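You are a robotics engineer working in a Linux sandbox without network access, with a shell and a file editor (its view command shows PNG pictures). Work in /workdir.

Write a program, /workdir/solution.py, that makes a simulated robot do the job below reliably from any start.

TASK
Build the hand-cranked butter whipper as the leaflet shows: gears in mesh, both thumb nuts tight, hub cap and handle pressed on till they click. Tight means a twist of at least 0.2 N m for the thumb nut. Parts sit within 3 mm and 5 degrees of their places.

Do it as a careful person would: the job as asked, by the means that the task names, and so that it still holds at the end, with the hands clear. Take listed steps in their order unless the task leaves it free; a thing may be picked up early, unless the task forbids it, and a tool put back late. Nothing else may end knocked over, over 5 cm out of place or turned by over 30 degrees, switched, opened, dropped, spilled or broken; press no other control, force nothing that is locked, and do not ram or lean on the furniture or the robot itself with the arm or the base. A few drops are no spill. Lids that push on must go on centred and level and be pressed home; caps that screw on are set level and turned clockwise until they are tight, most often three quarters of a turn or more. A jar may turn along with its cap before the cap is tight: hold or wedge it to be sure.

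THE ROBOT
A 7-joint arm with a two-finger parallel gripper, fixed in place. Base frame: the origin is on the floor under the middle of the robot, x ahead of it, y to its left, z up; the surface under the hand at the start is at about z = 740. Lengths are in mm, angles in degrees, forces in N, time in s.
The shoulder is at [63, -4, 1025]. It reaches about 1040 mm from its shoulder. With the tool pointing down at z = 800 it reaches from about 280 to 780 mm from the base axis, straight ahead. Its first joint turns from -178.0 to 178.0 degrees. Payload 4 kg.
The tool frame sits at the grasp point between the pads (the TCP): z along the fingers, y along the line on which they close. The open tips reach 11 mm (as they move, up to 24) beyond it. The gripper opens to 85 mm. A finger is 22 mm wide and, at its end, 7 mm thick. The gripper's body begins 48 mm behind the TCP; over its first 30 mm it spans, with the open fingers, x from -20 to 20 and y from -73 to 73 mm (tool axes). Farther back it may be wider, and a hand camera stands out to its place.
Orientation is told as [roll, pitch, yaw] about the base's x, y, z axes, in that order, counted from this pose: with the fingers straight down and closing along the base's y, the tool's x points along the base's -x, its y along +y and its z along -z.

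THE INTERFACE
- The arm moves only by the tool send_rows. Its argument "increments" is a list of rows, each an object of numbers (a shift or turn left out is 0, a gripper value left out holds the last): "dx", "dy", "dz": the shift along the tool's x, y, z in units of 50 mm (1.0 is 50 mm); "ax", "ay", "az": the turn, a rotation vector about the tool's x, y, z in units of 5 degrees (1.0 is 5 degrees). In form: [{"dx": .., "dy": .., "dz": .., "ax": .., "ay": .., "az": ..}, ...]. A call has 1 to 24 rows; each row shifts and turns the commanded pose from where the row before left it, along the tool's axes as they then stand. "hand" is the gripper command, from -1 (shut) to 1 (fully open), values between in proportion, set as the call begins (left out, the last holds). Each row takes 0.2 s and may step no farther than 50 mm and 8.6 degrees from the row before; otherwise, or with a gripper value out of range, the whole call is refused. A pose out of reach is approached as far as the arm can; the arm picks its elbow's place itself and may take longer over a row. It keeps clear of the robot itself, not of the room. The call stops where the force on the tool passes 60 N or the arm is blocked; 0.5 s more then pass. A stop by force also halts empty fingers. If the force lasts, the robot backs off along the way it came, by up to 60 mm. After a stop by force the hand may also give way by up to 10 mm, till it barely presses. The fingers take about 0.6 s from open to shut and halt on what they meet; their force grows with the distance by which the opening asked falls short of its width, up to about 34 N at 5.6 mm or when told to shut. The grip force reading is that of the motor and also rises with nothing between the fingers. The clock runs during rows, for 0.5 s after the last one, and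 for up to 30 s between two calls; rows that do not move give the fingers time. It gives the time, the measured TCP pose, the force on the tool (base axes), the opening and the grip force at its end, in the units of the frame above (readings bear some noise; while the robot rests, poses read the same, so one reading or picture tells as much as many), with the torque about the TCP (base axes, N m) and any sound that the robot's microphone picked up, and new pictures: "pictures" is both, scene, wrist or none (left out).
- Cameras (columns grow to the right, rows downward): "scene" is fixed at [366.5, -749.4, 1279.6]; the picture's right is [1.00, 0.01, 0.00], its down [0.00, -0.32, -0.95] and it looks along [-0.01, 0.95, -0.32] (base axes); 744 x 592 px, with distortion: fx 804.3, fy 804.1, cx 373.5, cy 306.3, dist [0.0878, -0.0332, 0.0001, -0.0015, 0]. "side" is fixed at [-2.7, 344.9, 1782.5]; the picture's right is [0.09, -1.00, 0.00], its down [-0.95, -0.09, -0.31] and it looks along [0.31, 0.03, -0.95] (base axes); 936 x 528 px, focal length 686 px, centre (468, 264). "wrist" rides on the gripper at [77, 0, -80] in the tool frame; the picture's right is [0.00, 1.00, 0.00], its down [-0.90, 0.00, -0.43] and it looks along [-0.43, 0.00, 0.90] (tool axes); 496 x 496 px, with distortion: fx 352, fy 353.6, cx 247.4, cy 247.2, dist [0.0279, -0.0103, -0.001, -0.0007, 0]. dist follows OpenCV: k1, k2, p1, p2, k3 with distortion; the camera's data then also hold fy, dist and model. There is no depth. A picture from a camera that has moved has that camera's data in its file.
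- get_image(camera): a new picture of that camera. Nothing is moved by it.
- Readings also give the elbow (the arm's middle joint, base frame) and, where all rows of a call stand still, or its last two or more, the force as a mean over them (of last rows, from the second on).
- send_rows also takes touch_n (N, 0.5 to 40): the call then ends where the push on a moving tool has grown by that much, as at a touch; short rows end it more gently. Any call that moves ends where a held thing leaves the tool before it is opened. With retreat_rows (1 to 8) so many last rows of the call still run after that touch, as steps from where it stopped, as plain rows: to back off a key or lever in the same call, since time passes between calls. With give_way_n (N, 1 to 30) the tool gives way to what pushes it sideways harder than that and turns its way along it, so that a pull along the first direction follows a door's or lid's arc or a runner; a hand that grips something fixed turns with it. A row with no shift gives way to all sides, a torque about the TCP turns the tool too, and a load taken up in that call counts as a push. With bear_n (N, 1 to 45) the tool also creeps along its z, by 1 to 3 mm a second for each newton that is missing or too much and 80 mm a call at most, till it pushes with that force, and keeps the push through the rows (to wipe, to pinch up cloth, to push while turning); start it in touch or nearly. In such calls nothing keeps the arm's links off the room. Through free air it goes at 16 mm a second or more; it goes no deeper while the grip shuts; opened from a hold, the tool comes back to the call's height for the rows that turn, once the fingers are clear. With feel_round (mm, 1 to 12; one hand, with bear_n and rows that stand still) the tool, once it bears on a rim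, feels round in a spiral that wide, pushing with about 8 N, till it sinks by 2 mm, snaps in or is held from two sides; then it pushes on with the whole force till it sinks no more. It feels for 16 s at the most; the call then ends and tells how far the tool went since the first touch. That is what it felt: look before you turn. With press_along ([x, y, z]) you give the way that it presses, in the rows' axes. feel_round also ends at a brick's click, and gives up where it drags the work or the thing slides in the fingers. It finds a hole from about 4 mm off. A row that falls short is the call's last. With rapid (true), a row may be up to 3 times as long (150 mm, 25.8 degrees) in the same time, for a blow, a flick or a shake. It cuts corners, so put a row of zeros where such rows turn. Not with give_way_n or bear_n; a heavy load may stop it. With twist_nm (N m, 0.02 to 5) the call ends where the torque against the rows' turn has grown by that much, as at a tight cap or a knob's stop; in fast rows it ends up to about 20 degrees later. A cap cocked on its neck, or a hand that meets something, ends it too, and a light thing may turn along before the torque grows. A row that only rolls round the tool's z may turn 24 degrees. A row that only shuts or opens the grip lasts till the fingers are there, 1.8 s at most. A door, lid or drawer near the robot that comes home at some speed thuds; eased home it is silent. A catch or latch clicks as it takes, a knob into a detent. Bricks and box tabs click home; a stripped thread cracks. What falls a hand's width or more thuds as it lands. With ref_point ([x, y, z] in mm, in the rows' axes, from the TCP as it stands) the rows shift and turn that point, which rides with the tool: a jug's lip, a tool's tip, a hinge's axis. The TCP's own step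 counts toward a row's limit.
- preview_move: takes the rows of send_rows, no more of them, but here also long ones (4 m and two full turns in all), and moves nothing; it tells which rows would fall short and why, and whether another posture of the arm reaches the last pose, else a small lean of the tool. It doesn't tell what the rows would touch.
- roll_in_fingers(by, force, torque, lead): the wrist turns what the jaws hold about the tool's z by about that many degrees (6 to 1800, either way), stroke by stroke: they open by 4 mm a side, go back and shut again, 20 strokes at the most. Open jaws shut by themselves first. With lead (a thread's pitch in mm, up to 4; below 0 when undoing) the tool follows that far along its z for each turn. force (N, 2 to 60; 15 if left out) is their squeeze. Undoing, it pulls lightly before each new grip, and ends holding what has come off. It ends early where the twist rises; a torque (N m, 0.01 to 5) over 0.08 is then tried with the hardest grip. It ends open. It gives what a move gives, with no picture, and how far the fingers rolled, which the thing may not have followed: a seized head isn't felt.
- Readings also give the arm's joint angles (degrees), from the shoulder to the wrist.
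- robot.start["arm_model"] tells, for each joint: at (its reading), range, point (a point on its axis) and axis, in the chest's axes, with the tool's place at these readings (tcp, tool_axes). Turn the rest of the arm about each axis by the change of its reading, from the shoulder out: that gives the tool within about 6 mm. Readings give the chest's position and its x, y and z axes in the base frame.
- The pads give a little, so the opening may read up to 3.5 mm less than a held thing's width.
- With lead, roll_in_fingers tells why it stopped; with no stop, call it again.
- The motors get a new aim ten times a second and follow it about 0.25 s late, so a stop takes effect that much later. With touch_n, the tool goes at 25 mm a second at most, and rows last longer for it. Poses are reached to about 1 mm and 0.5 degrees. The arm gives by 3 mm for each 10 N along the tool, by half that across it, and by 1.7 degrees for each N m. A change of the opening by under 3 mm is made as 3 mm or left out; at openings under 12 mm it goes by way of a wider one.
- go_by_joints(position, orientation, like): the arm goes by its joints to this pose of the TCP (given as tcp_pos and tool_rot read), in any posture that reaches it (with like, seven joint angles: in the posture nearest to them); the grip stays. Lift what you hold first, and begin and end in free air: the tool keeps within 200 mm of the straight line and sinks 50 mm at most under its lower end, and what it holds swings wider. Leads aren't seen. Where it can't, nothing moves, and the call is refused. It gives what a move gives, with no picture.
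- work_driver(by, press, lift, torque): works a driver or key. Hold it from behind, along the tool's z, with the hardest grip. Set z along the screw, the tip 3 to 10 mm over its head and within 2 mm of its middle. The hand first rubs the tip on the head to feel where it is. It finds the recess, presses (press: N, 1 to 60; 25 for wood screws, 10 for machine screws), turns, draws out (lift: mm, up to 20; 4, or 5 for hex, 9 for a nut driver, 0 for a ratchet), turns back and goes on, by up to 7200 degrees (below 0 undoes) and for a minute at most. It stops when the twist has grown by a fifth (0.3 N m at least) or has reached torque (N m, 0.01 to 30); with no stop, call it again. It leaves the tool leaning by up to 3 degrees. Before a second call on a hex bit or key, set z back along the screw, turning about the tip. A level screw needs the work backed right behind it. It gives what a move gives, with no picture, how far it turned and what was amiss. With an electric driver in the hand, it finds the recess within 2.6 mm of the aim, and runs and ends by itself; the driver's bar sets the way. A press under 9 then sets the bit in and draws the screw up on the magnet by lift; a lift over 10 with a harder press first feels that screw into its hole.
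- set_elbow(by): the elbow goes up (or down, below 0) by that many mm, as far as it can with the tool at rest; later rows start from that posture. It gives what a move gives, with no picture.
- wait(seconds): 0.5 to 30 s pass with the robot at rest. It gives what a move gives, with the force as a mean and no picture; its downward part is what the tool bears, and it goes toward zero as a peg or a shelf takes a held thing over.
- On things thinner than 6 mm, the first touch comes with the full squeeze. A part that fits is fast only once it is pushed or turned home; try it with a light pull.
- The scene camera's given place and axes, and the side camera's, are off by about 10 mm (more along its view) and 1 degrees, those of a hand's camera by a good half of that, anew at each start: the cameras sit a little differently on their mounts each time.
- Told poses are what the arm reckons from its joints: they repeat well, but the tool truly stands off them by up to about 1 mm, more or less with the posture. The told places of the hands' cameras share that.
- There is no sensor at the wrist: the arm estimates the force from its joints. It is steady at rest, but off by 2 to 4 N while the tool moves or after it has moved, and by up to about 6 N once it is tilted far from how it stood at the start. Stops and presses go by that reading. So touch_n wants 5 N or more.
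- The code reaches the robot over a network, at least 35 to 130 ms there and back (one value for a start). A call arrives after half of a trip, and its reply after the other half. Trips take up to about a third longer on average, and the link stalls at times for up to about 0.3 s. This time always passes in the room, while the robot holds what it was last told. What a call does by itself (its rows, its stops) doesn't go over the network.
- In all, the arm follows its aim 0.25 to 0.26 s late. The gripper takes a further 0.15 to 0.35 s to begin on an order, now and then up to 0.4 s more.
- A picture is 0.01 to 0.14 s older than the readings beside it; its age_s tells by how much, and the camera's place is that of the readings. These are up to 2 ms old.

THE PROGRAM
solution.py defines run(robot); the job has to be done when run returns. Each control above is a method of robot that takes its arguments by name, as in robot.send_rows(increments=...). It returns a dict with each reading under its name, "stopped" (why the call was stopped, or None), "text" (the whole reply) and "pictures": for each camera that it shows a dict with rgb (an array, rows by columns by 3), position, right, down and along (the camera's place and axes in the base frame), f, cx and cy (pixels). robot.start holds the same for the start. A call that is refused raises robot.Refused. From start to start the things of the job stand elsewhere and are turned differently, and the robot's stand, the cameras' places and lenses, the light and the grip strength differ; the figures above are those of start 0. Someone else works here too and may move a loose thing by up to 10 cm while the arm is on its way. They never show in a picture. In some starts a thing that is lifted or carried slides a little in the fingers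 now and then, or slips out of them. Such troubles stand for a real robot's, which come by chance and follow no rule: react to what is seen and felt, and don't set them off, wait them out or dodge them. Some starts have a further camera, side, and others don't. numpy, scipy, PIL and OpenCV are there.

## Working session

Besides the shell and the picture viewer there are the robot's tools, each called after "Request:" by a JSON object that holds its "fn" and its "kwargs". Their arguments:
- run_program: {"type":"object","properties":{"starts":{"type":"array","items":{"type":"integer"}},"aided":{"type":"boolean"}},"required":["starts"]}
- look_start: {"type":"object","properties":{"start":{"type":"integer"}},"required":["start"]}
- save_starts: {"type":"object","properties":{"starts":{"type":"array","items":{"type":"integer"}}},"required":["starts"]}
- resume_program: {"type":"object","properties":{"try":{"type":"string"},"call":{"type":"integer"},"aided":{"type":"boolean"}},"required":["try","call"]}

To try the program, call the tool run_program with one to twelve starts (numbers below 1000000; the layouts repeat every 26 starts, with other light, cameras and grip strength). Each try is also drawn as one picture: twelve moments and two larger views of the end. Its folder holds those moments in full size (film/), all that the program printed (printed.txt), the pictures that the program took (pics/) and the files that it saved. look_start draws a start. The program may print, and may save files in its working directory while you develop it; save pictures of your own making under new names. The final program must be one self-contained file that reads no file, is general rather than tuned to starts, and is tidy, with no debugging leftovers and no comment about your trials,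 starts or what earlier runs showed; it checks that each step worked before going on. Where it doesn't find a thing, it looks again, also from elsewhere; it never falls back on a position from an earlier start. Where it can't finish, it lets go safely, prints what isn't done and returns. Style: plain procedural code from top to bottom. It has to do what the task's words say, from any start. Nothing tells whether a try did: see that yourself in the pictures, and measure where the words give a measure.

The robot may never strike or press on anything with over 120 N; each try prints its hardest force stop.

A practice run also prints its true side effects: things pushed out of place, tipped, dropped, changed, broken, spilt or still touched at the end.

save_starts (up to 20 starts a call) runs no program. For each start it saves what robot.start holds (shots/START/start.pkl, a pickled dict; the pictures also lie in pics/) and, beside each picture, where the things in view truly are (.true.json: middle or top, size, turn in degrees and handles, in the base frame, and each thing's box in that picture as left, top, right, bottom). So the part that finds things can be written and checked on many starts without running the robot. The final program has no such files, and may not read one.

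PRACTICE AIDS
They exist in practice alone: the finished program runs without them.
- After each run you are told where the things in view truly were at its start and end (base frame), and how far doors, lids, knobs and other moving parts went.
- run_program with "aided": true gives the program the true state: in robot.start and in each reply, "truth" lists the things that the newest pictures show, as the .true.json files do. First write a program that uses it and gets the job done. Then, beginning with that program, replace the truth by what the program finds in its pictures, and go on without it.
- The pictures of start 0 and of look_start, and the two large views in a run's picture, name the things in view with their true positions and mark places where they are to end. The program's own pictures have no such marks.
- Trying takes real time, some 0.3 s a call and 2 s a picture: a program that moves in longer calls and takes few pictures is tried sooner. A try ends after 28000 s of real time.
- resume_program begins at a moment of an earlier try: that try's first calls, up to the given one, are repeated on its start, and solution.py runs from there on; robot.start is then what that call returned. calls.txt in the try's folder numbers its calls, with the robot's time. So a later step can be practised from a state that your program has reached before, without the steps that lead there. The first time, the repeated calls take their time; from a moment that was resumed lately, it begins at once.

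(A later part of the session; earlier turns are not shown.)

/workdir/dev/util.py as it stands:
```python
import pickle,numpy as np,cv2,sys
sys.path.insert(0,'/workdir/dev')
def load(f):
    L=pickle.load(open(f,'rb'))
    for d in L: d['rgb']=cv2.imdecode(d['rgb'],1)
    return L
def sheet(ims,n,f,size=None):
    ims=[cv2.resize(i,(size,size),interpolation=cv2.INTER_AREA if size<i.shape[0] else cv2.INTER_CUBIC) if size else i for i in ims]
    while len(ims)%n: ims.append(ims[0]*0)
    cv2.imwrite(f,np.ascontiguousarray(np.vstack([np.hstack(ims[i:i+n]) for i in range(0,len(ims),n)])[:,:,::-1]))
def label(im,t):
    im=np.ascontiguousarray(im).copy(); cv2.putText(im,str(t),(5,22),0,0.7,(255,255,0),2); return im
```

```bash
cd /workdir && cat src/60_planning.py; ls runs/049_start257 runs/049_start257/pics | head -30; cat runs/049_start257/pics/372_wrist.json
```

```text
# ---------------------------------------------------------------- choosing a grasp

def box_points(low, high, spacing):
    """Points on the faces of a box."""
    sides = [np.linspace(a, b, int((b - a) / spacing) + 2) for a, b in zip(low, high)]
    points = np.stack(np.meshgrid(*sides), -1).reshape(-1, 3)
    return points[((points == low) | (points == high)).any(1)]


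def hand_points(gap):
    """Points on the hand's surface, in the tool's frame. The fingertips may come close to what lies below them."""
    boxes = finger_boxes(gap)[:4]
    boxes[0, 1] += 1, 0, -1.5
    finger = np.vstack([box_points(*box, spacing) for box, spacing in zip(boxes, (3, 4, 5, 7))])
    body = [box_points(*box, 8) for box in (([-30, -40, -95], [30, 40, -48]), ([38, -25, -128], [105, 25, -73]),
                                            ([-60, -25, -130], [-30, 25, -82]), ([35, -48, -168], [83, 48, -126]))]
    wrist = [np.column_stack([ring(42.0, np.arange(0, 360, 15)), np.full(24, z)]) for z in range(-300, -85, 12)]
    return np.vstack([finger, finger * [1, -1, 1]] + body + wrist)


ANY_YAW = np.arange(0, 360, 15)
ASTRIDE_A_GAP = np.arange(15, 360, 30)  # each pad meets two teeth of twelve
LEANS = (0, 8, -8, 16, -16, 24, -24, 32, 40)
STEEP_LEANS = (-55, -45, -30, -22, -15, 0, 15, 25, 35, 45, 55)
ABOVE_PART = 45.0
CLASH = 200  # the cost of a pose in which the hand would touch something


def hold(width, spots, yaws=ANY_YAW, leans=LEANS):
    """How a part is held: its width there, and upright frames at the fingertips' depth, closing along their y."""
    return SimpleNamespace(width=width, frames=[spot @ turn(z=yaw) for spot in spots for yaw in yaws], leans=leans)


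HOLDS = {
    'bowl': hold(3, [turn(z=yaw) @ at(0, 44.8, 48) for yaw in ANY_YAW], (0, 180)),
    'beater': hold(10.2, [at(z=52)]),
    'lid': hold(7.8, [at(RED_X, 0, 21)]),
    'pinion': hold(26.9, [at(z=2)], ASTRIDE_A_GAP),
    'blue gear': hold(26.9, [at(z=12.5)], ASTRIDE_A_GAP),
    'red gear': hold(18, [at(z=20)]),
    'sleeve': hold(17, [at(z=11)]),
    'bar': hold(28, [at(x, 0, z) for x in (0, -12) for z in (-1, 0.8)], (0, 180), LEANS[:7]),
    'nut': hold(27, [at(z=2.5)]),
    'crank': hold(28, [at(z=1.5)], (0, 180)),
    'cap': hold(20, [at(z=2)]),
    'handle': hold(26, [at(z=17)]),
}

# Where a part that is not upright may be pinched; these frames lie midway between the pads.
PINCHES = {
    'beater': hold(10.2, [at(z=58)], ANY_YAW[:12]),
    'lid': hold(26, [at(-POST_X, 0, 3), at(POST_X, 0, 3)], [0]),
    'pinion': hold(26.9, [at(z=5)], ASTRIDE_A_GAP[:6]),
    'blue gear': hold(50.6, [at(z=5)], ANY_YAW[:12]),
    'red gear': hold(58.6, [at(z=5)], ANY_YAW[:12]),
    'sleeve': hold(17, [at(z=16)], ANY_YAW[:12]),
    'nut': hold(27, [at(z=8)], ANY_YAW[:12]),
    'cap': hold(20, [at(z=6)], ANY_YAW[:12]),
    'handle': hold(26, [at(z=22.5)], ANY_YAW[:12]),
}


def hold_lying(thing):
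    """How a part is held that is not upright: from above, across those of its pinches that lie most nearly level."""
    pinch, floor, spots = PINCHES[thing.name], max(TABLE, floor_of(thing.name, thing.pose)), []
    places = [thing.pose @ frame for frame in pinch.frames]
    slopes = [abs(np.degrees(np.arcsin(place[2, 1]))) for place in places]
    for frame, place, slope in zip(pinch.frames, places, slopes):
        if slope < min(slopes) + 16 and place[2, 3] > max(other[2, 3] for other in places) - 10:
            depth = min(11, place[2, 3] - floor - 2 - slope / 2) + 24 - fingertip(pinch.width)
            spots.append(frame @ turn(y=np.degrees(np.arctan2(place[2, 0], place[2, 2]))) @ at(z=-depth))
    return hold(pinch.width, spots, (0, 180), STEEP_LEANS)


def tool_at(frame, lean):
    """The tool's pose with its fingertips at the frame, leaning about the line on which they close."""
    corner_drop = 7 * abs(np.sin(np.radians(lean)))
    deeper = np.sign(lean) * 5 * (abs(lean) > 40)  # or only the pads' corners would hold
    return frame @ at(-deeper, 0, corner_drop) @ DOWN @ turn(y=lean) @ at(np.clip(lean / 2, -4, 4), 0, -24.2)


def strain(tool, rise):
    """The cost of a pose for the arm, which must also be able to rise from it."""
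    arm, risen, lean = arm_for(tool), arm_for(raised(tool, rise)), 180 - tilt_of(tool)
    forward, sideways = ring(arm.bend, abs(arm.twist))[0]
    awkward = [lean / 12, arm.roll / 50, max(0, risen.stretch - 690, 330 - arm.stretch) / 12,
               max(0, risen.bend - 95, 20 - arm.bend) / 6, np.clip(0.2 * sideways - forward, 0, sideways) / 4]
    failures = sum(apart(tool, other) < 30 and norm((tool - other)[:3, :3]) < 0.6 for other in S.shunned)
    beyond = [risen.stretch - FULL_STRETCH, LEAST_STRETCH - arm.stretch, risen.bend - 112, lean - 80,
              abs(arm.roll) - (150 if abs(arm.twist) > 50 else 170)]
    return np.square(awkward).sum() + 80 * failures + sum(300 + 20 * excess for excess in beyond if excess > 0)


def crowding(obstacles, tool, hand):
    """The cost of the hand's nearness to the table, to known things and to foreign ones."""
    points, cost = apply(tool, hand), 0.0
    for tree, limit in ((obstacles, np.inf), (S.foreign, 120)):
        gaps = np.minimum(tree.query(points, distance_upper_bound=14)[0], points[:, 2] - TABLE)
        nearest = np.maximum(np.sort(gaps)[:8], 0)
        cost = max(cost, min(limit, 10 * np.exp(-nearest / 2).sum() + CLASH * (nearest[0] < 1.3)))
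    return cost


def crowding_from_above(obstacles, tool, hand):
    return max(crowding(obstacles, raised(tool, z), hand) for z in (0, 10, 22, 45, 75))


def open_gap(width):
    return max(width + 12, 22)


def loose_gap(width):
    return max(width + 6, 16)


def turnovers(name, frame):
    """Poses on the free spot in which a part, held at the frame, is turned towards upright; each with a cost."""
    skin, options = SHAPES[name].skin, []
    tipping = np.degrees(np.arctan2(skin[:, 1].max(), skin[:, 2].mean()))
    for angle in (-120, -105, -90, 0, 90, 105, 120):
        stance = resting(name, turn(y=angle) @ inv(frame))
        for pose in [at(*S.free_spot, TABLE, yaw) @ stance for yaw in range(0, 360, 30)]:
            cost = tilt_of(pose)
            if cost > tipping - 8:  # it is half way there, and best lies with its top aslant towards the robot
                heading = np.degrees(np.arctan2(pose[1, 2], pose[0, 2])) - azimuth(pose)
                cost = 150 + 3 * abs(cost - 90) + abs(wrap(heading - 135)) / 3
            options += [(raised(pose, height), cost + 2 * height) for height in (0, 6, 12)]
    return options


def choose_grasp(thing, seats, rise, hovering=False):
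    """The best way to take a thing and bring it to one of the seats, each a (pose, cost), or else to turn it over."""
    how = hold_lying(thing) if thing.name in PINCHES and tilt_of(thing.pose) > 45 else HOLDS[thing.name]
    here, there = obstacles_of([thing, *all_but(thing)]), obstacles_of(all_but(thing))
    opened, loosened = hand_points(open_gap(how.width)), hand_points(loose_gap(how.width))
    options = []
    for frame in how.frames:
        for lean in how.leans:
            grasp = tool_at(frame, lean)
            tool = thing.pose @ grasp
            detour = hovering * min(12, (apart(tool, S.aim) + norm(rotvec(inv(S.aim) @ tool))) / 4)
            options.append((strain(tool, ABOVE_PART) + detour, frame, grasp))
    best, known = SimpleNamespace(cost=np.inf), {}
    for cost, frame, grasp in sorted(options, key=lambda option: option[0]):
        if cost >= best.cost:
            break
        ends = [(cost + extra + strain(seat @ grasp, rise), seat)
                for seat, extra in seats or turnovers(thing.name, frame) if cost + extra < best.cost]
        ends = sorted([end for end in ends if end[0] < best.cost], key=lambda end: end[0])
        crowded = crowding_from_above(here, thing.pose @ grasp, opened) if ends else 0
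        for total, seat in ends:
            if total + crowded < best.cost:
                key = (np.round(seat @ grasp, 2) + 0.0).tobytes()
                if key not in known:
                    known[key] = crowding(there, seat @ grasp, loosened)
                if total + crowded + known[key] < best.cost:
                    best = SimpleNamespace(cost=total + crowded + known[key], crowded=crowded, thing=thing, frame=frame,
                                           grasp=grasp, width=how.width, seat=seat, seats=seats, rise=rise)
    return best


def choose_shove(thing):
    """Where the shut fingers start and end to slide a part into the open, or None if they have no room anywhere."""
    skin, hand = apply(thing.pose, SHAPES[thing.name].skin[::5]), hand_points(0)
    here, there, options = obstacles_of(S.things), obstacles_of(all_but(thing)), []
    leans = [turn(), *[turn(*lean) for lean in ring(25, np.arange(0, 360, 45))]]
    attitudes = [lean @ turn(z=yaw) @ DOWN @ at(z=-fingertip(0)) for lean in leans for yaw in range(0, 360, 45)]
    attitudes = [raised(attitude, -apply(attitude, hand)[:, 2].min()) for attitude in attitudes]
    for angle in range(0, 360, 10):
        way = at(*skin[:, :2].mean(0), max(TABLE, skin[:, 2].min()) + 4, angle)
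        ahead, aside, _ = apply(inv(way), skin).T
        rear = ahead[np.abs(aside) < 12].min()
        gaps = [there.query(skin[::5] + shift * way[:3, 0], distance_upper_bound=40)[0] for shift in (0, 10, 25, 50)]
        room = 3 * np.minimum(gaps[-1], 40).mean() - 20 * max(0, min(1.5, gaps[0].min()) - np.min(gaps))
        remoteness = max(0, radius(way @ at(50)) - max(600, radius(way)))
        for attitude in attitudes:
            tools = [way @ at(rear + x) @ attitude for x in (-20, 0, 20, 45)]
            options.append((strain(tools[0], ABOVE_PART) + remoteness - room, tools))
    for cost, tools in sorted(options, key=lambda option: option[0]):
        free = cost < 60 and all(crowding(there, tool, hand) < 20 for tool in tools)
        if free and crowding_from_above(here, tools[0], hand) < 20:
            dbg('  shove', cost, (inv(S.base.pose) @ tools[0])[:3, 3], (inv(S.base.pose) @ tools[-1])[:3, 3], 180 - tilt_of(tools[0]))
            return tools[0], tools[-1]
    return None
runs/049_start257:
calls.txt
film
film.png
pics
printed.txt
solution.py

runs/049_start257/pics:
000_scene.json
000_scene.png
000_side.json
000_side.png
000_wrist.json
000_wrist.png
003_wrist.json
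003_wrist.png
004_wrist.json
004_wrist.png
006_wrist.json
006_wrist.png
007_wrist.json
007_wrist.png
008_wrist.json
008_wrist.png
010_wrist.json
010_wrist.png
011_wrist.json
011_wrist.png
012_wrist.json
{"position": [394.8, 359.5, 878.7], "right": [-0.0534, 0.9986, 0.0002], "down": [0.9667, 0.0517, -0.2509], "along": [-0.2506, -0.0133, -0.968], "f": 352.0, "cx": 247.4, "cy": 247.2, "fy": 353.6, "dist": [0.0279, -0.0103, -0.001, -0.0007, 0], "model": "radial", "age_s": 0.089}
```

```bash
cd /workdir && ls runs/049_start257/pics | grep png | tail -60 | tr '\n' ' '; sed -n 350,400p runs/049_start257/calls.txt | tr '\n' ';'; cat src/70*.py | head -150
```

```text
420_wrist.png 421_wrist.png 422_wrist.png 423_wrist.png 424_wrist.png 425_wrist.png 426_wrist.png 427_wrist.png 428_wrist.png 429_wrist.png 430_wrist.png 431_wrist.png 432_wrist.png 433_wrist.png 434_wrist.png 435_wrist.png 436_wrist.png 437_wrist.png 438_wrist.png 439_wrist.png 440_wrist.png 441_wrist.png 442_wrist.png 448_wrist.png 449_wrist.png 450_wrist.png 451_wrist.png 452_wrist.png 454_wrist.png 455_wrist.png 456_wrist.png 457_wrist.png 458_wrist.png 459_wrist.png 460_wrist.png 461_wrist.png 462_wrist.png 463_wrist.png 464_wrist.png 465_wrist.png 466_wrist.png 467_wrist.png 468_wrist.png 469_wrist.png 470_wrist.png 471_wrist.png 472_wrist.png 474_wrist.png 475_wrist.png 476_wrist.png 477_wrist.png 478_wrist.png 479_wrist.png 480_wrist.png 481_wrist.png 482_wrist.png 483_wrist.png 484_wrist.png 485_wrist.png 486_wrist.png 350 899.1 s send_rows;351 900.5 s send_rows;352 902.1 s send_rows;353 921.8 s send_rows;354 924.5 s send_rows;355 925.7 s send_rows;356 928.6 s send_rows;357 930.4 s send_rows;358 932.4 s send_rows;359 933.8 s send_rows;360 935.4 s send_rows;361 945.2 s send_rows;362 948.0 s send_rows;363 951.1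 s send_rows;364 954.1 s send_rows;365 958.7 s send_rows;366 966.1 s send_rows;367 967.8 s send_rows;368 969.4 s send_rows;369 971.0 s send_rows;370 972.6 s send_rows;371 974.2 s send_rows;372 976.1 s send_rows;373 977.7 s send_rows;374 979.3 s send_rows;375 981.1 s send_rows;376 982.7 s send_rows;377 984.3 s send_rows;378 986.0 s send_rows;379 987.6 s send_rows;380 1000.7 s send_rows;381 1002.3 s send_rows;382 1003.9 s send_rows;383 1005.5 s send_rows;384 1007.2 s send_rows;385 1008.9 s send_rows;386 1010.7 s send_rows;387 1012.3 s send_rows;388 1014.0 s send_rows;389 1015.8 s send_rows;390 1017.5 s send_rows;391 1019.1 s send_rows;392 1020.9 s send_rows;393 1022.6 s send_rows;394 1055.4 s send_rows;395 1058.1 s send_rows;396 1059.3 s send_rows;397 1062.3 s send_rows;398 1064.1 s send_rows;399 1066.3 s send_rows;400 1067.7 s send_rows;

# ---------------------------------------------------------------- looking over the table

def vantage(angle, distance, z=1085.0, lean=25.0, yaw=180.0):
    """A tool pose for looking; at a lean of 25 degrees the camera looks straight down."""
    return polar(angle, distance, z) @ turn(z=yaw) @ DOWN @ turn(y=lean)


def look_from(vantages):
    return [look(route(pose), 85) for pose in vantages]


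def take_normal_posture():
    joints = S.reply['joint angles']
    if abs(joints[2]) > 35 or abs(joints[4]) > 60 or min(joints[3], joints[5]) < 0:
        angle = float(np.clip(azimuth(S.tool), 0, 70))
        goal = vantage(angle, 560, 1085)
        orientation = Rotation.from_matrix((goal @ DOWN)[:3, :3]).as_euler('xyz', degrees=True)
        if S.aim[2, 3] < 1010:
            send(upwards(1030 - S.aim[2, 3]))
        with suppress(S.robot.Refused):
            note(S.robot.go_by_joints(position=goal[:3, 3].tolist(), orientation=orientation.tolist(),
                                      like=[angle, 20, 0, 70, 0, 65, 0]))
            S.aim = S.tool


def sweep(shift=0):
    """Pictures of the whole table within reach: an outer row and an inner one."""
    take_normal_posture()
    outer = [vantage(angle - shift, 585, 1085 + 4 * shift) for angle in np.linspace(-24, 81, 8)]
    inner = [vantage(angle - shift, 420, 1050 + 4 * shift) for angle in np.linspace(-15, 80, 6)]
    return look_from(inner[::-1] + outer)


def look_all_round(base):
    """Pictures of the base from four sides and from straight above."""
    angle, distance = azimuth(base), min(radius(base), 640)
    poses = [vantage(angle, distance, TABLE + 225, 0, 180 + roll) for roll in (-115, -40, 40, 115)]
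    return look_from(poses + [vantage(angle, distance - 30, TABLE + 230)])


def calibrate(base, far_views):
    """Learns how the camera sits on the hand from pictures of the base. Returns the base's pose."""
    views = look_all_round(base)
    base = spot_base(views)
    if base is not None:
        base = fit_mount(views, base, [6, 6, 6, 0.6, 0.6, 0.6, 8, 8, 0, 4], (16, 12, 10, 8, 6, 5))
        for used in (views, views + far_views, views + far_views):
            base = fit_mount(used, base)
        share = min(agreement('base', base, [view]) for view in views)
        dbg('calibration', share, S.mount[:3, 3], rotvec(S.mount))
        if share > 0.35:
            return base
    S.mount = np.eye(4)
    return None


def survey_table():
    """Calibrates the camera, and finds the parts and what stands near them."""
    missing = [step.name for step in STEPS] + ['leaflet']
    views = []
    for shift in (0, 7, -7):
        views = views[-14:] + sweep(shift)
        if not S.calibrated:
            rough = spot_base(views[-14:])
            pose = None if rough is None else calibrate(rough, views[-14:])
            if pose is None:
                views = []
                continue
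            S.base, S.calibrated = SimpleNamespace(name='base', pose=pose, built=True, lost=False), True
            S.things, S.table_tone = [S.base], table_tone(views, pose)
        maps = level_maps(views)
        S.table = table_in(maps)
        missing = find_things(missing, views, maps, vacant(S.table))
        map_the_rest(maps)
        dbg('survey, missing', missing)
        if set(missing) <= {'leaflet'}:
            return
    if not S.calibrated:
        raise Missing('the base is nowhere to be seen')


def search(name, stray=None):
    """Looks for a part about the place of the stray one, on the whipper, then all over the table. Lists its find."""
    known, S.things = S.things, all_but(stray)
    near = stray.pose if stray else S.base.pose
    angle, distance = np.clip(azimuth(near), -20, 72), np.clip(radius(near) - 40, 400, 585)
    close = [vantage(angle + side, distance - 50 * (side == 0), 1050) for side in (-11, 0, 11)]
    views = []
    for shift, strictness in ((None, 1.0), (0, 0.95), (7, 0.8)):
        views += look_from(close) if shift is None else sweep(shift)
        maps = level_maps(views)
        area = S.open_table if shift else vacant(S.free_table if stray else S.open_table) & (maps.seen[0] > 1.5)
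        found = not find_things([name], views, maps, area, strictness, fallen=True)
        if found or shift is None and find_on_whipper(name, look_all_round(S.base.pose)):
            dbg('found again', name, S.things[-1].pose[:3, 3], 'tilt', tilt_of(S.things[-1].pose), 'from', near[:3, 3])
            return S.things[-1:]
    S.things = known
    return []
```

```bash
cd /workdir && cat src/9*.py
```

```text
cat: 'src/9*.py': No such file or directory
```

```bash
cd /workdir && ls src; ls runs/049_start257/pics | grep png | sed 's/_wrist.png//' | awk '$1>=350' | tr '\n' ' '; wc -l runs/049_start257/calls.txt; sed -n 325,375p runs/049_start257/calls.txt | tr '\n' ';'; for n in 357 369 372 379 381; do cat runs/049_start257/pics/${n}_wrist.json | cut -c1-160; echo; done; cat src/88*.py src/89*.py 2>/dev/null | head -5
```

```text
10_geometry.py
20_shapes.py
30_vision.py
40_finding.py
50_motion.py
60_planning.py
70_survey.py
80_taking.py
85_setting.py
353 354 357 359 360 364 365 366 367 369 372 379 381 387 388 390 391 396 397 398 399 405 406 407 408 409 410 411 412 413 414 415 416 417 419 420 421 422 423 424 425 426 427 428 429 430 431 432 433 434 435 436 437 438 439 440 441 442 448 449 450 451 452 454 455 456 457 458 459 460 461 462 463 464 465 466 467 468 469 470 471 472 474 475 476 477 478 479 480 481 482 483 484 485 486 434 runs/049_start257/calls.txt
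325 814.4 s send_rows;326 817.1 s send_rows;327 818.1 s send_rows;328 819.6 s send_rows;329 820.7 s send_rows;330 823.9 s send_rows;331 825.5 s send_rows;332 831.7 s go_by_joints;333 833.3 s send_rows;334 844.9 s send_rows;335 846.6 s send_rows;336 855.6 s send_rows;337 857.8 s send_rows;338 860.5 s send_rows;339 861.9 s send_rows;340 864.9 s send_rows;341 866.6 s send_rows;342 868.6 s send_rows;343 870.0 s send_rows;344 871.5 s send_rows;345 888.5 s send_rows;346 891.1 s send_rows;347 892.3 s send_rows;348 895.3 s send_rows;349 897.0 s send_rows;350 899.1 s send_rows;351 900.5 s send_rows;352 902.1 s send_rows;353 921.8 s send_rows;354 924.5 s send_rows;355 925.7 s send_rows;356 928.6 s send_rows;357 930.4 s send_rows;358 932.4 s send_rows;359 933.8 s send_rows;360 935.4 s send_rows;361 945.2 s send_rows;362 948.0 s send_rows;363 951.1 s send_rows;364 954.1 s send_rows;365 958.7 s send_rows;366 966.1 s send_rows;367 967.8 s send_rows;368 969.4 s send_rows;369 971.0 s send_rows;370 972.6 s send_rows;371 974.2 s send_rows;372 976.1 s send_rows;373 977.7 s send_rows;374 979.3 s send_rows;375 981.1 s send_rows;{"position": [465.8, 271.3, 846.5], "right": [-0.4654, -0.8851, -0.0026], "down": [-0.7988, 0.4187, 0.4319], "along": [-0.3812, 0.2032, -0.9019], "f": 352.0, "c

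{"position": [394.0, 359.7, 922.8], "right": [-0.0539, 0.9985, -0.0005], "down": [0.9664, 0.0521, -0.2518], "along": [-0.2515, -0.0141, -0.9678], "f": 352.0, "c

{"position": [394.8, 359.5, 878.7], "right": [-0.0534, 0.9986, 0.0002], "down": [0.9667, 0.0517, -0.2509], "along": [-0.2506, -0.0133, -0.968], "f": 352.0, "cx"

{"position": [367.7, 462.2, 1070.8], "right": [0.8296, -0.5584, 0.0007], "down": [-0.5584, -0.8296, 0.0079], "along": [-0.0038, -0.007, -1.0], "f": 352.0, "cx":

{"position": [393.2, 358.6, 923.6], "right": [-0.0532, 0.9986, -0.0027], "down": [0.9658, 0.0508, -0.2544], "along": [-0.2538, -0.0161, -0.9671], "f": 352.0, "c
```

View /workdir/runs/049_start257/pics/372_wrist.png

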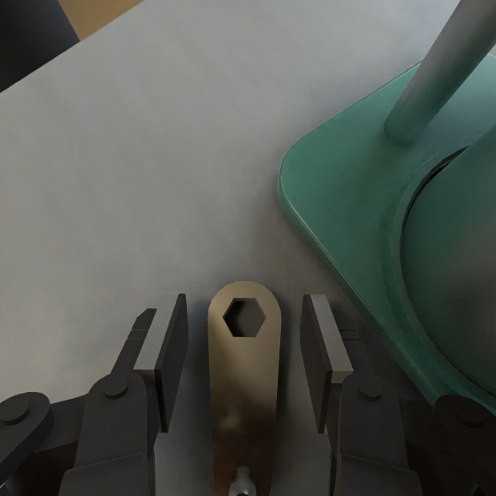

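```bash
cd /workdir && cat src/85_setting.py | sed -n '/^def fit_crank/,$p' | head -210; cat dev/x_drop.py; cat tmp/drop_plans.json
```

```text
# ================================================================ DEV ONLY: parts are let fall on the way
import os, random, json
def _plan():
    for i, p in enumerate(json.load(open('/workdir/tmp/drop_plans.json'))):
        try: os.mkdir(f'/workdir/tmp/drop_lock/{i}'); return p
        except FileExistsError: pass
PLAN = _plan(); DROPS = {}
_build0 = build
def build(step):
    i = [k for k, s in enumerate(STEPS) if s is step][0]
    if i <= PLAN['last'] and i not in PLAN.get('skip', []): _build0(step)
def tighten(nut): pass
_line_up = line_up
def line_up(step, seat, height):
    key = (step.name, step.spot)
    if height == step.rise and step.name in PLAN['parts'] and DROPS.get(key, 0) < PLAN['times']:
        DROPS[key] = DROPS.get(key, 0) + 1
        poses = carrying(raised(seat @ inv(S.held.grip), height)); k = random.randrange(int(PLAN.get('from', 0) * len(poses)) + 1, len(poses) + 1)
        send(poses[:k]); thing = S.held; p = S.tool @ thing.grip
        send(poses[k:k + 2] or [S.aim], thing.gap + 8); thing.pose, thing.lost, S.held = S.tool @ thing.grip, True, None
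        T = S.robot.get_image(camera='scene').get('truth') or []
        dbg('DROP', step.name, f'{k}/{len(poses)}', 'from', (inv(S.base.pose) @ p)[:3, 3], 'tilt', tilt_of(p), 'shot', len(DEV.shots), 'truth',
            [(apply(inv(S.base.pose), np.array(t['centre'])).round(), t.get('tilt', 0)) for t in T if NAMES.get(t['name']) == step.name])
        raise Trouble('it slipped out of the fingers')
    return _line_up(step, seat, height)
[{"parts": [], "last": 2, "times": 0}, {"parts": [], "last": 2, "times": 0}, {"parts": [], "last": 2, "times": 0}, {"parts": [], "last": 2, "times": 0}]
```

```bash
cd /workdir && cat tmp/p1.py; cat dev/lab.py | head -80; grep -n "crank" src/*.py | cut -c1-200; grep -h -A3 "^crank plan" runs/046*/log.txt | grep -E "crank plan|grip" | cut -c1-200 | head -30
```

```text
exec(open('/workdir/dev/lab.py').read())
sys.path.insert(0,'/workdir/tmp'); from tr import truth
LOG=[]
def dbg(*a): LOG.append(a)
def audit(poses,name):
    rows=rows_for(poses); t=''
    st=max(50*norm([r['dx'],r['dy'],r['dz']]) for r in rows); an=max(5*norm([r['ax'],r['ay'],r['az']]) for r in rows)
    if st>49 or an>8.5: t+=f' ROW{st:.0f}/{an:.1f}'
    pts=hand_points(S.held.gap if S.held else 40)
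    if S.held: pts=np.vstack([pts,apply(S.held.grip,SHAPES[S.held.name].skin[::10])])
    tree=obstacles_of([x for x in S.things if x is not S.held]); c=[tree.query(apply(p,pts),distance_upper_bound=30)[0].min() for p in poses]
    A=[arm_for(p) for p in poses]
    if min(c[:-3] or [99])<6: t+=f' clear{min(c[:-3]):.0f}'
    if max(abs(a.roll) for a in A)>172: t+=' roll%.0f'%max(abs(a.roll) for a in A)
    if max(a.bend for a in A)>115: t+=' bend%.0f'%max(a.bend for a in A)
    if min(a.stretch for a in A)<270 or max(a.stretch for a in A)>731: t+=' stretch'
    if len(poses)>70: t+=f' n{len(poses)}'
    return f' <{name}{t}>' if t else ''
def move(p,rise):
    th=p.thing; above=raised(th.pose@p.grasp,ABOVE_PART); t=audit(route(above),th.name+' go')
    S.aim=raised(th.pose@p.grasp,35); S.held=th; th.grip=inv(p.grasp); th.gap=p.width
    P=carrying(raised(p.seat@p.grasp,rise)); t+=audit(P,th.name); H.append((len(P),np.mean([(q@th.grip)[2,3]-TABLE for q in P]),max((q@th.grip)[2,3]-TABLE for q in P)))
    S.held=None; S.aim=vantage(azimuth(S.base.pose), radius(S.base.pose) - 30, TABLE + 225); th.pose=p.seat; S.aim=within_reach(S.aim)
    return t
for s in map(int,sys.argv[1:]):
    T=[(NAMES[t['name']],true_pose(t)) for t in truth(s) if t['name'] in NAMES]; H=[]
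    S.things=[SimpleNamespace(name=n,pose=p@at(0,-90,2) if n=='leaflet' else p,built=n=='base',lost=False) for n,p in T]; S.held=None
    S.base=built('base'); S.foreign=cKDTree([[0,0,0]]); S.aim=vantage(0,400); txt=''; t0=time.time(); S.free_table=np.ones(MAP_SIZE[::-1],bool)
    for st in STEPS:
        P=[choose_grasp(t,seats(st),st.rise) for t in S.things if t.name==st.name and not t.built]
        if not P:
            txt+=f' {st.name}:none'; S.things.append(SimpleNamespace(name=st.name,pose=seats(st)[0][0],built=True)); continue
        p=min(P,key=lambda p:p.cost)
        if p.cost>150:
            t1=time.time(); d=choose_grasp(p.thing,stopovers(p),25); txt+=f' [{st.name} {p.cost:.0f} detour {d.cost:.0f} tilt{tilt_of(d.seat):.0f} {time.time()-t1:.0f}s]'
            txt+=move(d,25); p=choose_grasp(p.thing,seats(st),st.rise)
        if p.cost>70: txt+=f" [{st.name} {p.cost:.0f}]"
        if st.name=='handle' or max(abs(arm_for(q@p.grasp).twist) for q in (p.thing.pose,p.seat))>80: txt+=' {'+st.name+f' {p.cost:.0f} '+' -> '.join('l%.0f t%.0f b%.0f r%.0f'%(180-tilt_of(q@p.grasp),a.twist,a.bend,a.roll) for q in (p.thing.pose,p.seat) for a in [arm_for(q@p.grasp)])+'}'
        txt+=move(p,st.rise); p.thing.built=True
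        if st.name=='lid' and abs(wrap(yaw_of(p.seat)-yaw_of(S.base.pose)))>90: S.base.pose=S.base.pose@turn(z=180)
        if st.name=='nut': p.thing.pose=raised(p.seat,-7.3)
    print(s%26,txt,np.mean(H,0).round(),flush=True)
import sys,glob,pickle,time; sys.path.insert(0,'/workdir/dev')
for f in sorted(glob.glob('/workdir/src/*.py')): exec(compile(open(f).read(),f,'exec'))
from util import sheet,label
np.set_printoptions(precision=2,suppress=True,linewidth=170)
def mkview(d):
    p=dict(d); p['rgb']=cv2.imdecode(d['rgb'],1)
    v=view_of(dict(pictures={'wrist':p},tcp_pos=d['tcp_pos'],tool_rot=d['tool_rot'],finger_gap=d['finger_gap'])); v.tag=d.get('tag'); v.truth=d.get('truth'); v.raw=p['rgb']; return v
def views(f):
    L=pickle.load(open(f,'rb'))
    if isinstance(L,dict): L=L['shots']
    return [mkview(d) for d in L]
def overlay(v,items,others=(),z=3,size=None,centre=None,fingers=False):
    im=cv2.resize(np.clip(255*(v.rgb/255)**0.8,0,255).astype(np.uint8),None,fx=z,fy=z,interpolation=cv2.INTER_CUBIC); allp=[]
    for form,pose in items:
        rows=visible_edges(v,SHAPES[form] if isinstance(form,str) else form,pose,others)
        px=project(v,apply(inv(camera_of(v))@pose,rows[:,:3])); allp.append(px)
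        for p,w in zip(px,rows[:,9]): cv2.circle(im,tuple(np.round(((p+0.5)*z-0.5)*16).astype(int).tolist()),14,(0,255,255) if w>0.8 else (255,0,255),-1,cv2.LINE_AA,4)
    if fingers:
        u,w=np.meshgrid(np.arange(496),np.arange(496)); d=np.stack([(u-v.lens[0,2])/v.lens[0,0],(w-v.lens[1,2])/v.lens[1,1],u*0+1.],-1).reshape(-1,3)*400
        m=behind_fingers(v,apply(camera_of(v),d),0).reshape(496,496).astype(np.uint8)
        cv2.drawContours(im,cv2.findContours(cv2.resize(m,None,fx=z,fy=z),cv2.RETR_LIST,cv2.CHAIN_APPROX_NONE)[0],-1,(255,255,0),1)
    if size:
        allp=np.vstack(allp) if allp else np.zeros((0,2))
        c=(np.array(centre) if centre is not None else (allp.min(0)+allp.max(0))/2 if len(allp) else np.array([248,248]))*z
        im=cv2.getRectSubPix(im,(size,size),(float(round(c[0]))-.5,float(round(c[1]))-.5))
    return im
S.tried_in_vain=[]
NAMES={'whipper base':'base','whipper bowl':'bowl','geared lid':'lid','bridge bar':'bar','wire beater':'beater','brass pinion':'pinion','blue double gear':'blue gear','red crank gear':'red gear','crank arm':'crank','black spacer sleeve':'sleeve','thumb nut':'nut','black hub cap':'cap','wooden crank handle':'handle','whipper leaflet':'leaflet'}
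def true_pose(t):
    n=NAMES[t['name']]; c=t['centre']; z=c[2]-t['size'][2]/2
    if n=='handle' and t['tilt']>45: return at(c[0],c[1],c[2]-13,t['yaw'])@ON_SIDE
    if abs(z-740)<1: z=740
    P=at(c[0],c[1],z,t['yaw'])
    return P@at(-22) if n=='crank' else P@at(4,0) if n=='beater' else P
X0=nudge([1.7,-0.79,10.75,-0.61,-0.54,0.14])
def load_run(d):
    L=pickle.load(open(d+'/shots.pkl','rb')); V=[]
    for x in L:
        v=mkview(x); v.tool=x['tool']; v.mount=x['mount']; v.held=x['held']; v.things=x['things']; v.joints=x['joint angles']; V.append(v)
    return V
def truths(V):
    T=[]
    for v in V:
        for t in v.truth or []:
            if t['name'] in NAMES and not any(o['name']==t['name'] and o['centre']==t['centre'] for o in T): T.append(t)
    return [(NAMES[t['name']],true_pose(t)@at(0,-90*(t['name']=='whipper leaflet'))) for t in T]
def dbg(*a): pass
S.shunned=[]
def calib(A):
    S.mount=np.eye(4); S.calibrated=False; S.things=[]; views=A[14:19]; base=spot_base(views)
    base = fit_mount(views, base, [6, 6, 6, 0.6, 0.6, 0.6, 8, 8, 0, 4], (16, 12, 10, 8, 6, 5))
    for used in (views, A[:19], A[:19]): base = fit_mount(used, base)
    S.calibrated=True
    return base,min(agreement('base', base, [view]) for view in views)
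src/10_geometry.py:1:"""Builds the hand-cranked butter whipper in the order of its leaflet.
src/20_shapes.py:149:    'crank': shape(plate(hull(circle(13), circle(9, CRANK_LENGTH)), 0, 10), hole(hexagon(13.3), 0, 10),
src/20_shapes.py:224:    'crank': kind(STEEL, 0.42, 360, (at(-22),)),
src/40_finding.py:162:    if name == 'crank':  # its steel is much like the table, but its hole shows dark
src/60_planning.py:46:    'crank': hold(28, [at(z=1.5)], (0, 180)),
src/85_setting.py:27:    step_of('crank', 'red gear', (0, 0), 138.5, 19, 60, twist=3),
src/85_setting.py:29:    step_of('handle', 'crank', (CRANK_LENGTH, 0, 24), 147.5, 14),
src/85_setting.py:32:DROOP = at(9) @ turn(y=3.6) @ at(-9)  # the crank tips over the edge of the hub until it rests on the nut
src/85_setting.py:49:    if step.name == 'lid':  # the crank's side should be within easy reach
src/85_setting.py:51:    if step.name == 'red gear':  # its hexagon should let the crank lie along the bar
src/85_setting.py:53:    return [(pose, 0) for pose, off in zip(poses, off_line) if step.name != 'crank' or abs(off) <= 30]
src/85_setting.py:137:        if part is thing or part.built and part.name in ('lid', 'pinion', 'blue gear', 'red gear', 'crank'):
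src/85_setting.py:139:            turns = range(-9, 10, 3) if part.name == 'crank' else [0]  # its edges are easily taken for the bar's
src/85_setting.py:151:    if step.name == 'crank':
```

```bash
cd /workdir && cat src/85_setting.py; sed -n 140,160p src/20_shapes.py; sed -n 195,260p src/20_shapes.py; ls runs | grep -E "^04[3-9]" | tr '\n' ' '
```

```text
# ---------------------------------------------------------------- setting a part on

def step_of(name, host, spot, z, entry, period=0, mate=None, twist=0, rise=0):
    """A part goes to a spot of its host, z over the table and entry mm below where it first meets what takes it.

    It fits at every period degrees (0: at any turn) from the turn of its mate, or else of its host; where it
    sticks, it is tried twist degrees further. It is lined up rise mm over its seat.
    """
    return SimpleNamespace(name=name, host=host, spot=spot, z=z, entry=entry, period=period, mate=mate, twist=twist,
                           rise=rise or entry + 14)


STEPS = [
    step_of('bowl', 'base', (0, 0), 14, 5, rise=30),
    step_of('beater', 'bowl', (0, 0), 20, 17, rise=72),
    step_of('lid', 'base', (0, 0), 84, 50, 180),
    step_of('pinion', 'lid', (0, 0), 90, 10, 60, 'beater', 10, rise=38),
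    step_of('blue gear', 'lid', BLUE_XY, 90.3, 25, 360 / 24, 'pinion', 2.5),
    step_of('red gear', 'lid', (RED_X, 0), 103, 21, 360 / 28, 'blue gear', 2.2),
    step_of('sleeve', 'base', (-POST_X, 0), 90, 44),
    step_of('sleeve', 'base', (POST_X, 0), 90, 44),
    step_of('bar', 'base', (0, 0), 116, 41, 360),
    step_of('nut', 'base', (-POST_X, 0), 129.3, 4.7),
    step_of('nut', 'base', (POST_X, 0), 129.3, 4.7, rise=30),
    step_of('crank', 'red gear', (0, 0), 138.5, 19, 60, twist=3),
    step_of('cap', 'red gear', (0, 0), 150.5, 6.5),
    step_of('handle', 'crank', (CRANK_LENGTH, 0, 24), 147.5, 14),
]
PRESSED = ('cap', 'handle')
DROOP = at(9) @ turn(y=3.6) @ at(-9)  # the crank tips over the edge of the hub until it rests on the nut


def built(name):
    return next(thing for thing in S.things if thing.name == name and thing.built)


def seats(step):
    """The poses in which the step's part fits, each with a cost."""
    x, y = (built(step.host).pose @ at(*step.spot))[:2, 3]
    mate = built(step.mate or step.host).pose
    yaw = yaw_of(mate) if step.period else 0
    if step.name in ('blue gear', 'red gear'):  # a gap faces a tooth of the mate's twelve
        towards = np.degrees(np.arctan2(y - mate[1, 3], x - mate[0, 3]))
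        yaw = towards + 180 + (0.5 - (yaw - towards) / 30) * step.period
    poses = [at(x, y, TABLE + step.z, yaw + angle) for angle in np.arange(0, 359, step.period or 15)]
    off_line = [wrap(yaw_of(pose) - yaw_of(S.base.pose)) for pose in poses]
    if step.name == 'lid':  # the crank's side should be within easy reach
        return [(pose, (max(0, radius(pose @ at(POST_X)) - 640) / 6) ** 2) for pose in poses]
    if step.name == 'red gear':  # its hexagon should let the crank lie along the bar
        return [(pose, abs(wrap(off, 60)) / 3) for pose, off in zip(poses, off_line)]
    return [(pose, 0) for pose, off in zip(poses, off_line) if step.name != 'crank' or abs(off) <= 30]


def shift_whipper(change):
    for thing in S.things:
        if thing.built:
            thing.pose = change @ thing.pose


def fit_whipper(view, spread, spans):
    """How far all that is built has moved as one, and the share of its edges that the view bears out."""
    parts = [thing for thing in S.things if thing.built]
    edges = [(view, visible_edges(view, SHAPES[part.name], part.pose, screens(part))) for part in parts]
    eye, rests = inv(camera_of(view)) @ S.base.pose, [inv(S.base.pose) @ part.pose for part in parts]
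    values, share = adjust(lambda v: edges, lambda v: [eye @ at(*v) @ rest for rest in rests],
                           [spread, spread, 0, 0.7 * spread], spans)
    return S.base.pose @ at(*values) @ inv(S.base.pose), share


def inspect_whipper():
    """Looks straight down on the whipper with the empty hand and measures where it stands. Returns the view."""
    for attempt in range(3):
        view, = look_from([vantage(azimuth(S.base.pose), radius(S.base.pose) - 30, TABLE + 225)])
        change, share = fit_whipper(view, 3, COARSE)
        if share < 0.45:
            change, share = best_of([(change, share), fit_whipper(view, 10, (20, 16, 12, 10) + COARSE)])
        dbg('  whipper', view.index, share, (change @ S.base.pose - S.base.pose)[:3, 3], yaw_of(change))
        if share > 0.33 - 0.06 * attempt:  # a part that has fallen on it hides some of its edges
            shift_whipper(change)
            return view
        rough = spot_base(sweep(7 * attempt))
        if rough is not None:
            rough = rough @ turn(z=180 * (abs(wrap(yaw_of(rough) - yaw_of(S.base.pose))) > 90))
            shift_whipper(rough @ inv(S.base.pose))
    raise Missing('the whipper is nowhere to be seen')


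def line_up(step, seat, height):
    """Holds the part over its seat and looks at both. Returns the seat as the picture shows it."""
    above = raised(seat @ inv(S.held.grip), height)
    view = look(carrying(above) if apart(above, S.aim) > 10 else straight_to(above, 15))
    check_grip(view)
    change, share = fit_whipper(view, 0.05, FINE)
    moved, better = fit_whipper(view, 0.3 if step.name == 'lid' else 3, COARSE)  # the lid leaves little of it in view
    dbg('  whipper', share, (change @ seat - seat)[:2, 3], yaw_of(change), 'free', better, (moved @ seat - seat)[:2, 3], yaw_of(moved))
    if max(share, better) < 0.15:
        raise Trouble('the whipper is no longer where it was')
    shift_whipper(moved if better > max(share + 0.15, 0.45) else change)
    seat = min([pose for pose, _ in seats(step)], key=lambda pose: abs(wrap(yaw_of(pose) - yaw_of(seat))))
    dbg('  off', (S.held.pose - seat)[:3, 3], rotvec(S.held.pose @ inv(seat)))
    return seat


def set_on(step, seat):
    """Lowers the held part on to its seat, feeling round for the way in where it stops short."""
    seat = line_up(step, seat, step.rise)
    left = step.entry
    for attempt in range(13):
        outside = left > step.entry - 4
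        if attempt % 4 == 1 and outside:
            seat = line_up(step, seat, step.entry + 5)
        elif attempt:
            send(upwards(4))
        stray = ring(max(0, attempt - 1) ** 0.5 * (0.8 if outside else 0.3), 137.5 * attempt)[0]
        tried = at(*stray) @ seat @ turn(z=step.twist * (0, 1, -1, 2, -2, 3)[attempt % 6])
        left = lower(tried @ inv(S.held.grip), 6 + attempt // 3)
        dbg('  lowered', attempt, 'left', left, (S.tool @ S.held.grip - tried)[:2, 3], S.reply['contact_force'])
        if left < 2 or step.name in PRESSED and left < step.entry - 5:
            return tried
    raise shun(tried @ inv(S.held.grip), 'it does not go on')


def check_seated(thing):
    """Makes sure that the part sits where it was let go, and measures how it and the gears have settled."""
    view, seat = inspect_whipper(), thing.pose
    pose, share = fit(thing.name, seat, [view], [1, 1, 2, 0, 0, 3], screens(thing), COARSE)
    dbg('  seated', share, (pose - seat)[:3, 3], wrap(yaw_of(pose) - yaw_of(seat)))
    if share < 0.3 or apart(pose, seat) > 4:
        known, thing.built = S.things, False
        if any(apart(found.pose, seat) > 4 for found in search(thing.name, thing)):
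            raise Trouble('it has fallen off')
        S.things = known
    thing.built = True
    for part in S.things:
        if part is thing or part.built and part.name in ('lid', 'pinion', 'blue gear', 'red gear', 'crank'):
            spread = 0.7 if part is thing else 0.1
            turns = range(-9, 10, 3) if part.name == 'crank' else [0]  # its edges are easily taken for the bar's
            pose, share = best_of(fit(part.name, spun(part.pose, angle, part.pose), [view],
                                      [spread, spread, 0, 0, 0, 3], screens(part)) for angle in turns)
            if share > 0.3:
                part.pose = pose


def fit_part(step):
    """Brings the step's part from the table to its seat. Returns the part."""
    seat = fetch(step.name, seats(step), step.rise)
    thing, S.heard = S.held, ''
    thing.pose = set_on(step, seat)
    if step.name == 'crank':
        angle = wrap(yaw_of(S.base.pose) - yaw_of(thing.pose))
        send(circling(at_level(S.aim, S.tool), angle, thing.pose, 0))
        thing.pose = spun(thing.pose, angle, thing.pose) @ DROOP
    let_go()
    check_seated(thing)
    if step.name == 'lid' and abs(wrap(yaw_of(thing.pose) - yaw_of(S.base.pose))) > 90:
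        S.base.pose = S.base.pose @ turn(z=180)
    return thing


# ---------------------------------------------------------------- screwing and pressing

PITCH = 1.25
NUT_SEAT = TABLE + 122
NUT_GAP = 36
FIRM_GRIP = 34


def circling(tool, angle, pivot, climb, pace=15):
    """Poses that carry the tool round the pivot's vertical, at most pace degrees apart."""
    count = int(np.ceil(max(abs(angle), 1) / (pace if tilt_of(tool) > 179.5 else min(pace, 8))))
    return [raised(spun(tool, angle * k / count, pivot), climb * k / count) for k in range(1, count + 1)]


def choose_stroke(nut):
    """The tool's pose at the start of a stroke on the seated nut, and how far it can turn from there."""
    obstacles, hand = obstacles_of(all_but(nut)), hand_points(NUT_GAP)
    frame, options = at(*nut.pose[:2, 3], NUT_SEAT + 3, azimuth(nut.pose) + 180), []
    for lean in (0, 8, 16, 24):
        tools = [tool_at(frame @ turn(z=angle), lean) for angle in range(120, -121, -15)]
        costs = [lean / 2 + strain(tool, 12) + crowding(obstacles, tool, hand) for tool in tools]
        for first in range(len(tools)):
            for count in range(3, min(13, len(tools) - first)):
                options.append((200 / count + max(costs[first:first + count + 1]), tools[first], 15 * count))
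    dbg('  stroke plan', [(c, 180 - tilt_of(t), arm_for(t).roll, s) for c, t, s in [min(options, key=lambda option: option[0])]][0])
    return min(options, key=lambda option: option[0])[1:]


def stroke(nut, start, span, pace=15, **guards):
    """Grips the nut, turns it clockwise, lets go and turns back. Returns how far it went, and whether it resisted."""
    set_gap(0)
    if abs(S.reply['finger_gap'] - HOLDS['nut'].width) > 2.5:
        raise Trouble('the fingers did not close on the nut')
    S.squeeze, height = S.reply['grasp_force'], nut.pose[2, 3] - NUT_SEAT
    resisted = not send(circling(S.aim, -span, nut.pose, -min(height, PITCH * span / 360) - 0.3, pace), **guards)
    turned = wrap(yaw_of(start) - yaw_of(S.tool) - 90) + 90
    dbg('  stroke', resisted, turned, 'z', (S.tool - raised(start, height))[:3, 3], S.reply['contact_force'], S.squeeze, S.reply['finger_gap'], S.reply['clock'])
    height = max(0, height - PITCH * turned / 360)
    nut.pose = at(*nut.pose[:2, 3], NUT_SEAT + height)
    set_gap(NUT_GAP)
    S.aim, again = at_level(S.aim, S.tool), raised(start, height)
    back = wrap(yaw_of(start) - yaw_of(S.aim) - 90) + 90
    send(circling(S.aim, back, nut.pose, again[2, 3] - S.aim[2, 3]) + [again])
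    return turned, resisted


def tighten(nut):
    """Turns a nut down its thread until it resists twice, and then as hard as the pads hold."""
    start, span = choose_stroke(nut)
    first = raised(start, nut.pose[2, 3] - NUT_SEAT)
    send(route(raised(first, 12)), NUT_GAP)
    if lower(first, 7, 0) > 2.5:
        raise Trouble('the fingers did not get round the nut')
    left, stops = (nut.pose[2, 3] - NUT_SEAT) / PITCH * 360 + 60, 0
    while stops < 2 and left > -1200:
        turned, resisted = stroke(nut, start, span, twist_nm=0.25)
        left -= max(turned, 30)
        stops = stops + 1 if resisted and turned < 40 and left < 0 else 0
    stroke(nut, start, 45)
    for _ in range(round(FIRM_GRIP - S.squeeze)):  # weak fingers slip early; a lasting twist draws the nut further on
        stroke(nut, start, 45, pace=2)
    go_up()
    view, seat = inspect_whipper(), at(*nut.pose[:2, 3], NUT_SEAT)
    pose = best_of(fit('nut', raised(seat, z), [view], [0.2, 0.2, 2, 0, 0, 0], screens(nut)) for z in (0, 3, 7))[0]
    dbg('  nut down', stops, int(2162 - left), (pose - seat)[:3, 3])
    nut.pose = seat
    if pose[2, 3] > NUT_SEAT + 3:
        nut.pose = pose
        raise Trouble('the nut has not gone down')


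def clicked():
    return max(S.heard.rfind('snap'), S.heard.rfind('click')) > S.heard.rfind('pop')


def press_home(thing):
    """Presses on a part's top with the shut fingers until it clicks."""
    top = raised(thing.pose, height_of(thing.name))
    frame = at(*top[:3, 3], azimuth(top) + 180)
    obstacles, hand = obstacles_of(all_but(thing)), hand_points(0)
    goal = min([frame @ turn(z=yaw) @ DOWN @ turn(y=lean) @ at(z=-fingertip(0))
                for lean in (0, 4, 8, 12, 16) for yaw in range(-90, 91, 30)],
               key=lambda tool: strain(tool, 12) + crowding(obstacles, tool, hand))
    send(route(raised(goal, 12)), 0)
    lower(goal, beyond=5)
    touching = S.aim
    for _ in range(8):
        if clicked() or abs(S.reply['contact_force'][2]) > 40:
            break
        send(line(S.aim, raised(S.aim, -4), 1.5))
        dbg('  press', (S.tool - goal)[:3, 3], S.reply['contact_force'])
    send(line(S.aim, raised(touching, 10), 8))
    go_up()
    check_seated(thing)
    if not clicked():
        raise Trouble('it did not click')


# ---------------------------------------------------------------- the job

def back_off():
    """Leaves the hand empty and clear of everything."""
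    if S.held:
        put_down(S.held.home)
    elif overhead(S.aim)[2, 3] > S.aim[2, 3] + 1:
        let_go()


def build(step):
    """Does one step of the leaflet; after trouble it backs off, looks at the whipper and tries again."""
    thing, S.shunned = None, []
    for attempt in range(9):
        try:
            if attempt:
                back_off()
                if S.shunned:
                    take_normal_posture()
                inspect_whipper()
            if not (thing and thing.built):
                thing = fit_part(step)
            if step.name == 'nut':
                tighten(thing)
            if step.name in PRESSED:
                press_home(thing)
            return
        except Missing:
            raise
        except Trouble as trouble:
            print(f'{step.name}: {trouble}')
            dbg('TROUBLE', step.name, trouble)
    raise Trouble(f'no way with the {step.name}')


def run(robot):
    S.robot, S.held, S.heard, S.things, S.camera_places = robot, None, '', [], []
    S.mount, S.calibrated, S.tried_in_vain, S.shunned = np.eye(4), False, [], []
    note(robot.start)
    S.aim = S.tool
    todo = list(STEPS)
    try:
        survey_table()
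        while todo:
            build(todo[0])
            todo.pop(0)
    except (Trouble, robot.Refused) as trouble:
        print(f'Stopped ({trouble}). Not done:', ', '.join(step.name for step in todo))
        with suppress(Trouble, robot.Refused):
            back_off()
    'blue gear': shape(plate(teeth(24, 21.1, 25.5), 0, 10), plate(teeth(12, 9.3, 13.7), 10, 23, 0),
                       hole(circle(4.1), 0, 23)),
    'red gear': shape(plate(teeth(28, 25.1, 29.5), 0, 10), lathe([(9, 10), (9, 35)], {1: 0.5}),
                      plate(hexagon(13), 35, 45, 0), lathe([(3.7, 45), (3.7, 53), (2.7, 54)], {2: 0.5})),
    'sleeve': shape(lathe([(8.5, 0), (8.5, 26)], {0: 0.7, 1: 1}), hole(circle(4.3), 0, 25.3)),
    'bar': shape(plate(hull(circle(14, -POST_X), circle(14, POST_X)), 0, 6), hole(circle(9.5, RED_X), 0, 6),
                 hole(circle(4.3, -POST_X), 0, 6), hole(circle(4.3, POST_X), 0, 6)),
    'nut': shape(lathe([(8, 0), (8, 3), (13.4, 3), (13.4, 13)], {0: 0.7, 2: 0.7, 3: 1}), hole(circle(4.3), 0, 13),
                 socket(4.9, 1)),
    'crank': shape(plate(hull(circle(13), circle(9, CRANK_LENGTH)), 0, 10), hole(hexagon(13.3), 0, 10),
                   lathe([(3.9, 10), (3.9, 24.5), (2.7, 26)], {0: 0.3, 2: 0.5}, CRANK_LENGTH)),
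    'cap': shape(lathe([(10, 0), (10, 10.7), (8.5, 12.3), (5, 13)], {0: 0.7, 1: 1}), socket(3.7, 8)),
    'handle': shape(lathe([(8.9, 0), (8.9, 7.7), (13, 16.3), (13, 29.3), (9, 33.5), (5.5, 35)],
                          {0: 1, 2: 0.3, 3: 0.3})),
    'leaflet': board(402, 308, 31),
    # From afar a gear's teeth blur into a circle.
    'pinion blur': shape(plate(circle(12), 0, 10), hole(circle(4.4), 0, 10)),
    'blue gear blur': shape(plate(circle(24), 0, 10), plate(circle(11.5), 10, 23, 0), hole(circle(4.1), 0, 23)),
    'red gear blur': shape(plate(circle(28), 0, 10), lathe([(9, 10), (9, 35)], {1: 0.5})),
    # A detail tells apart the turns at which a part's outline is the same.
    'pinion detail': shape(hole(hexagon(8.4), 9, 10)),
def resting(name, turned):
    """The stance of a part that is so turned: its lowest point at z = 0, its middle over the origin."""
    skin = apply(turned, SHAPES[name].skin)
    return at(*-skin[:, :2].mean(0), 0.5 - skin[:, 2].min()) @ turned


def tumbled_stances(name):
    return [resting(name, turn(y=tilt) @ turn(z=roll)) for tilt, roll in TUMBLES.get(name, ())]


def kind(tones, least, period, stances=(at(),), turns=(0,), teeth=0):
    """How a thing looks.

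    least: the share of its edges that must show from afar. period: the turn after which it looks the same (0 if
    round). stances: the ways in which it may lie. turns: those after which it looks much the same.
    """
    return SimpleNamespace(tones=np.array(tones), least=least, period=period, stances=stances, turns=turns, teeth=teeth)


KINDS = {
    'bowl': kind(STEEL, 0.31, 0),
    'beater': kind(STEEL, 0.36, 120, turns=(0, 60)),
    'lid': kind(CREAM, 0.5, 360, (at(), ON_REST)),
    'pinion': kind(BRASS, 0.38, 60, turns=np.arange(0, 30, 7.5), teeth=12),
    'blue gear': kind(BLUE, 0.33, 30, turns=np.arange(0, 30, 3.75), teeth=24),
    'red gear': kind(RED, 0.33, 180, turns=np.arange(0, 12, 3.2), teeth=28),
    'sleeve': kind(BLACK, 0.57, 0),
    'bar': kind(STEEL, 0.58, 360, (at(), ON_REST)),
    'nut': kind(BRASS, 0.58, 0),
    'crank': kind(STEEL, 0.42, 360, (at(-22),)),
    'cap': kind(BLACK, 0.54, 0),
    'handle': kind(WOOD, 0.45, 0, (at(), ON_SIDE)),
    'leaflet': kind(PAPER, 0.33, 360, (at(z=2),)),
}
043_start312 043_start313 043_start314 043_start315 043_start316 043_start317 043_start318 043_start319 044_start320 044_start321 044_start322 044_start323 044_start324 044_start325 044_start326 044_start327 045_start328 045_start329 045_start330 045_start331 045_start332 045_start333 045_start334 045_start335 046_start234 046_start235 046_start236 046_start237 046_start238 046_start239 046_start240 046_start241 047_start242 047_start243 047_start244 047_start245 047_start246 047_start247 047_start248 047_start249 048_start243 048_start347 049_start250 049_start251 049_start252 049_start253 049_start254 049_start255 049_start256 049_start257 
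```

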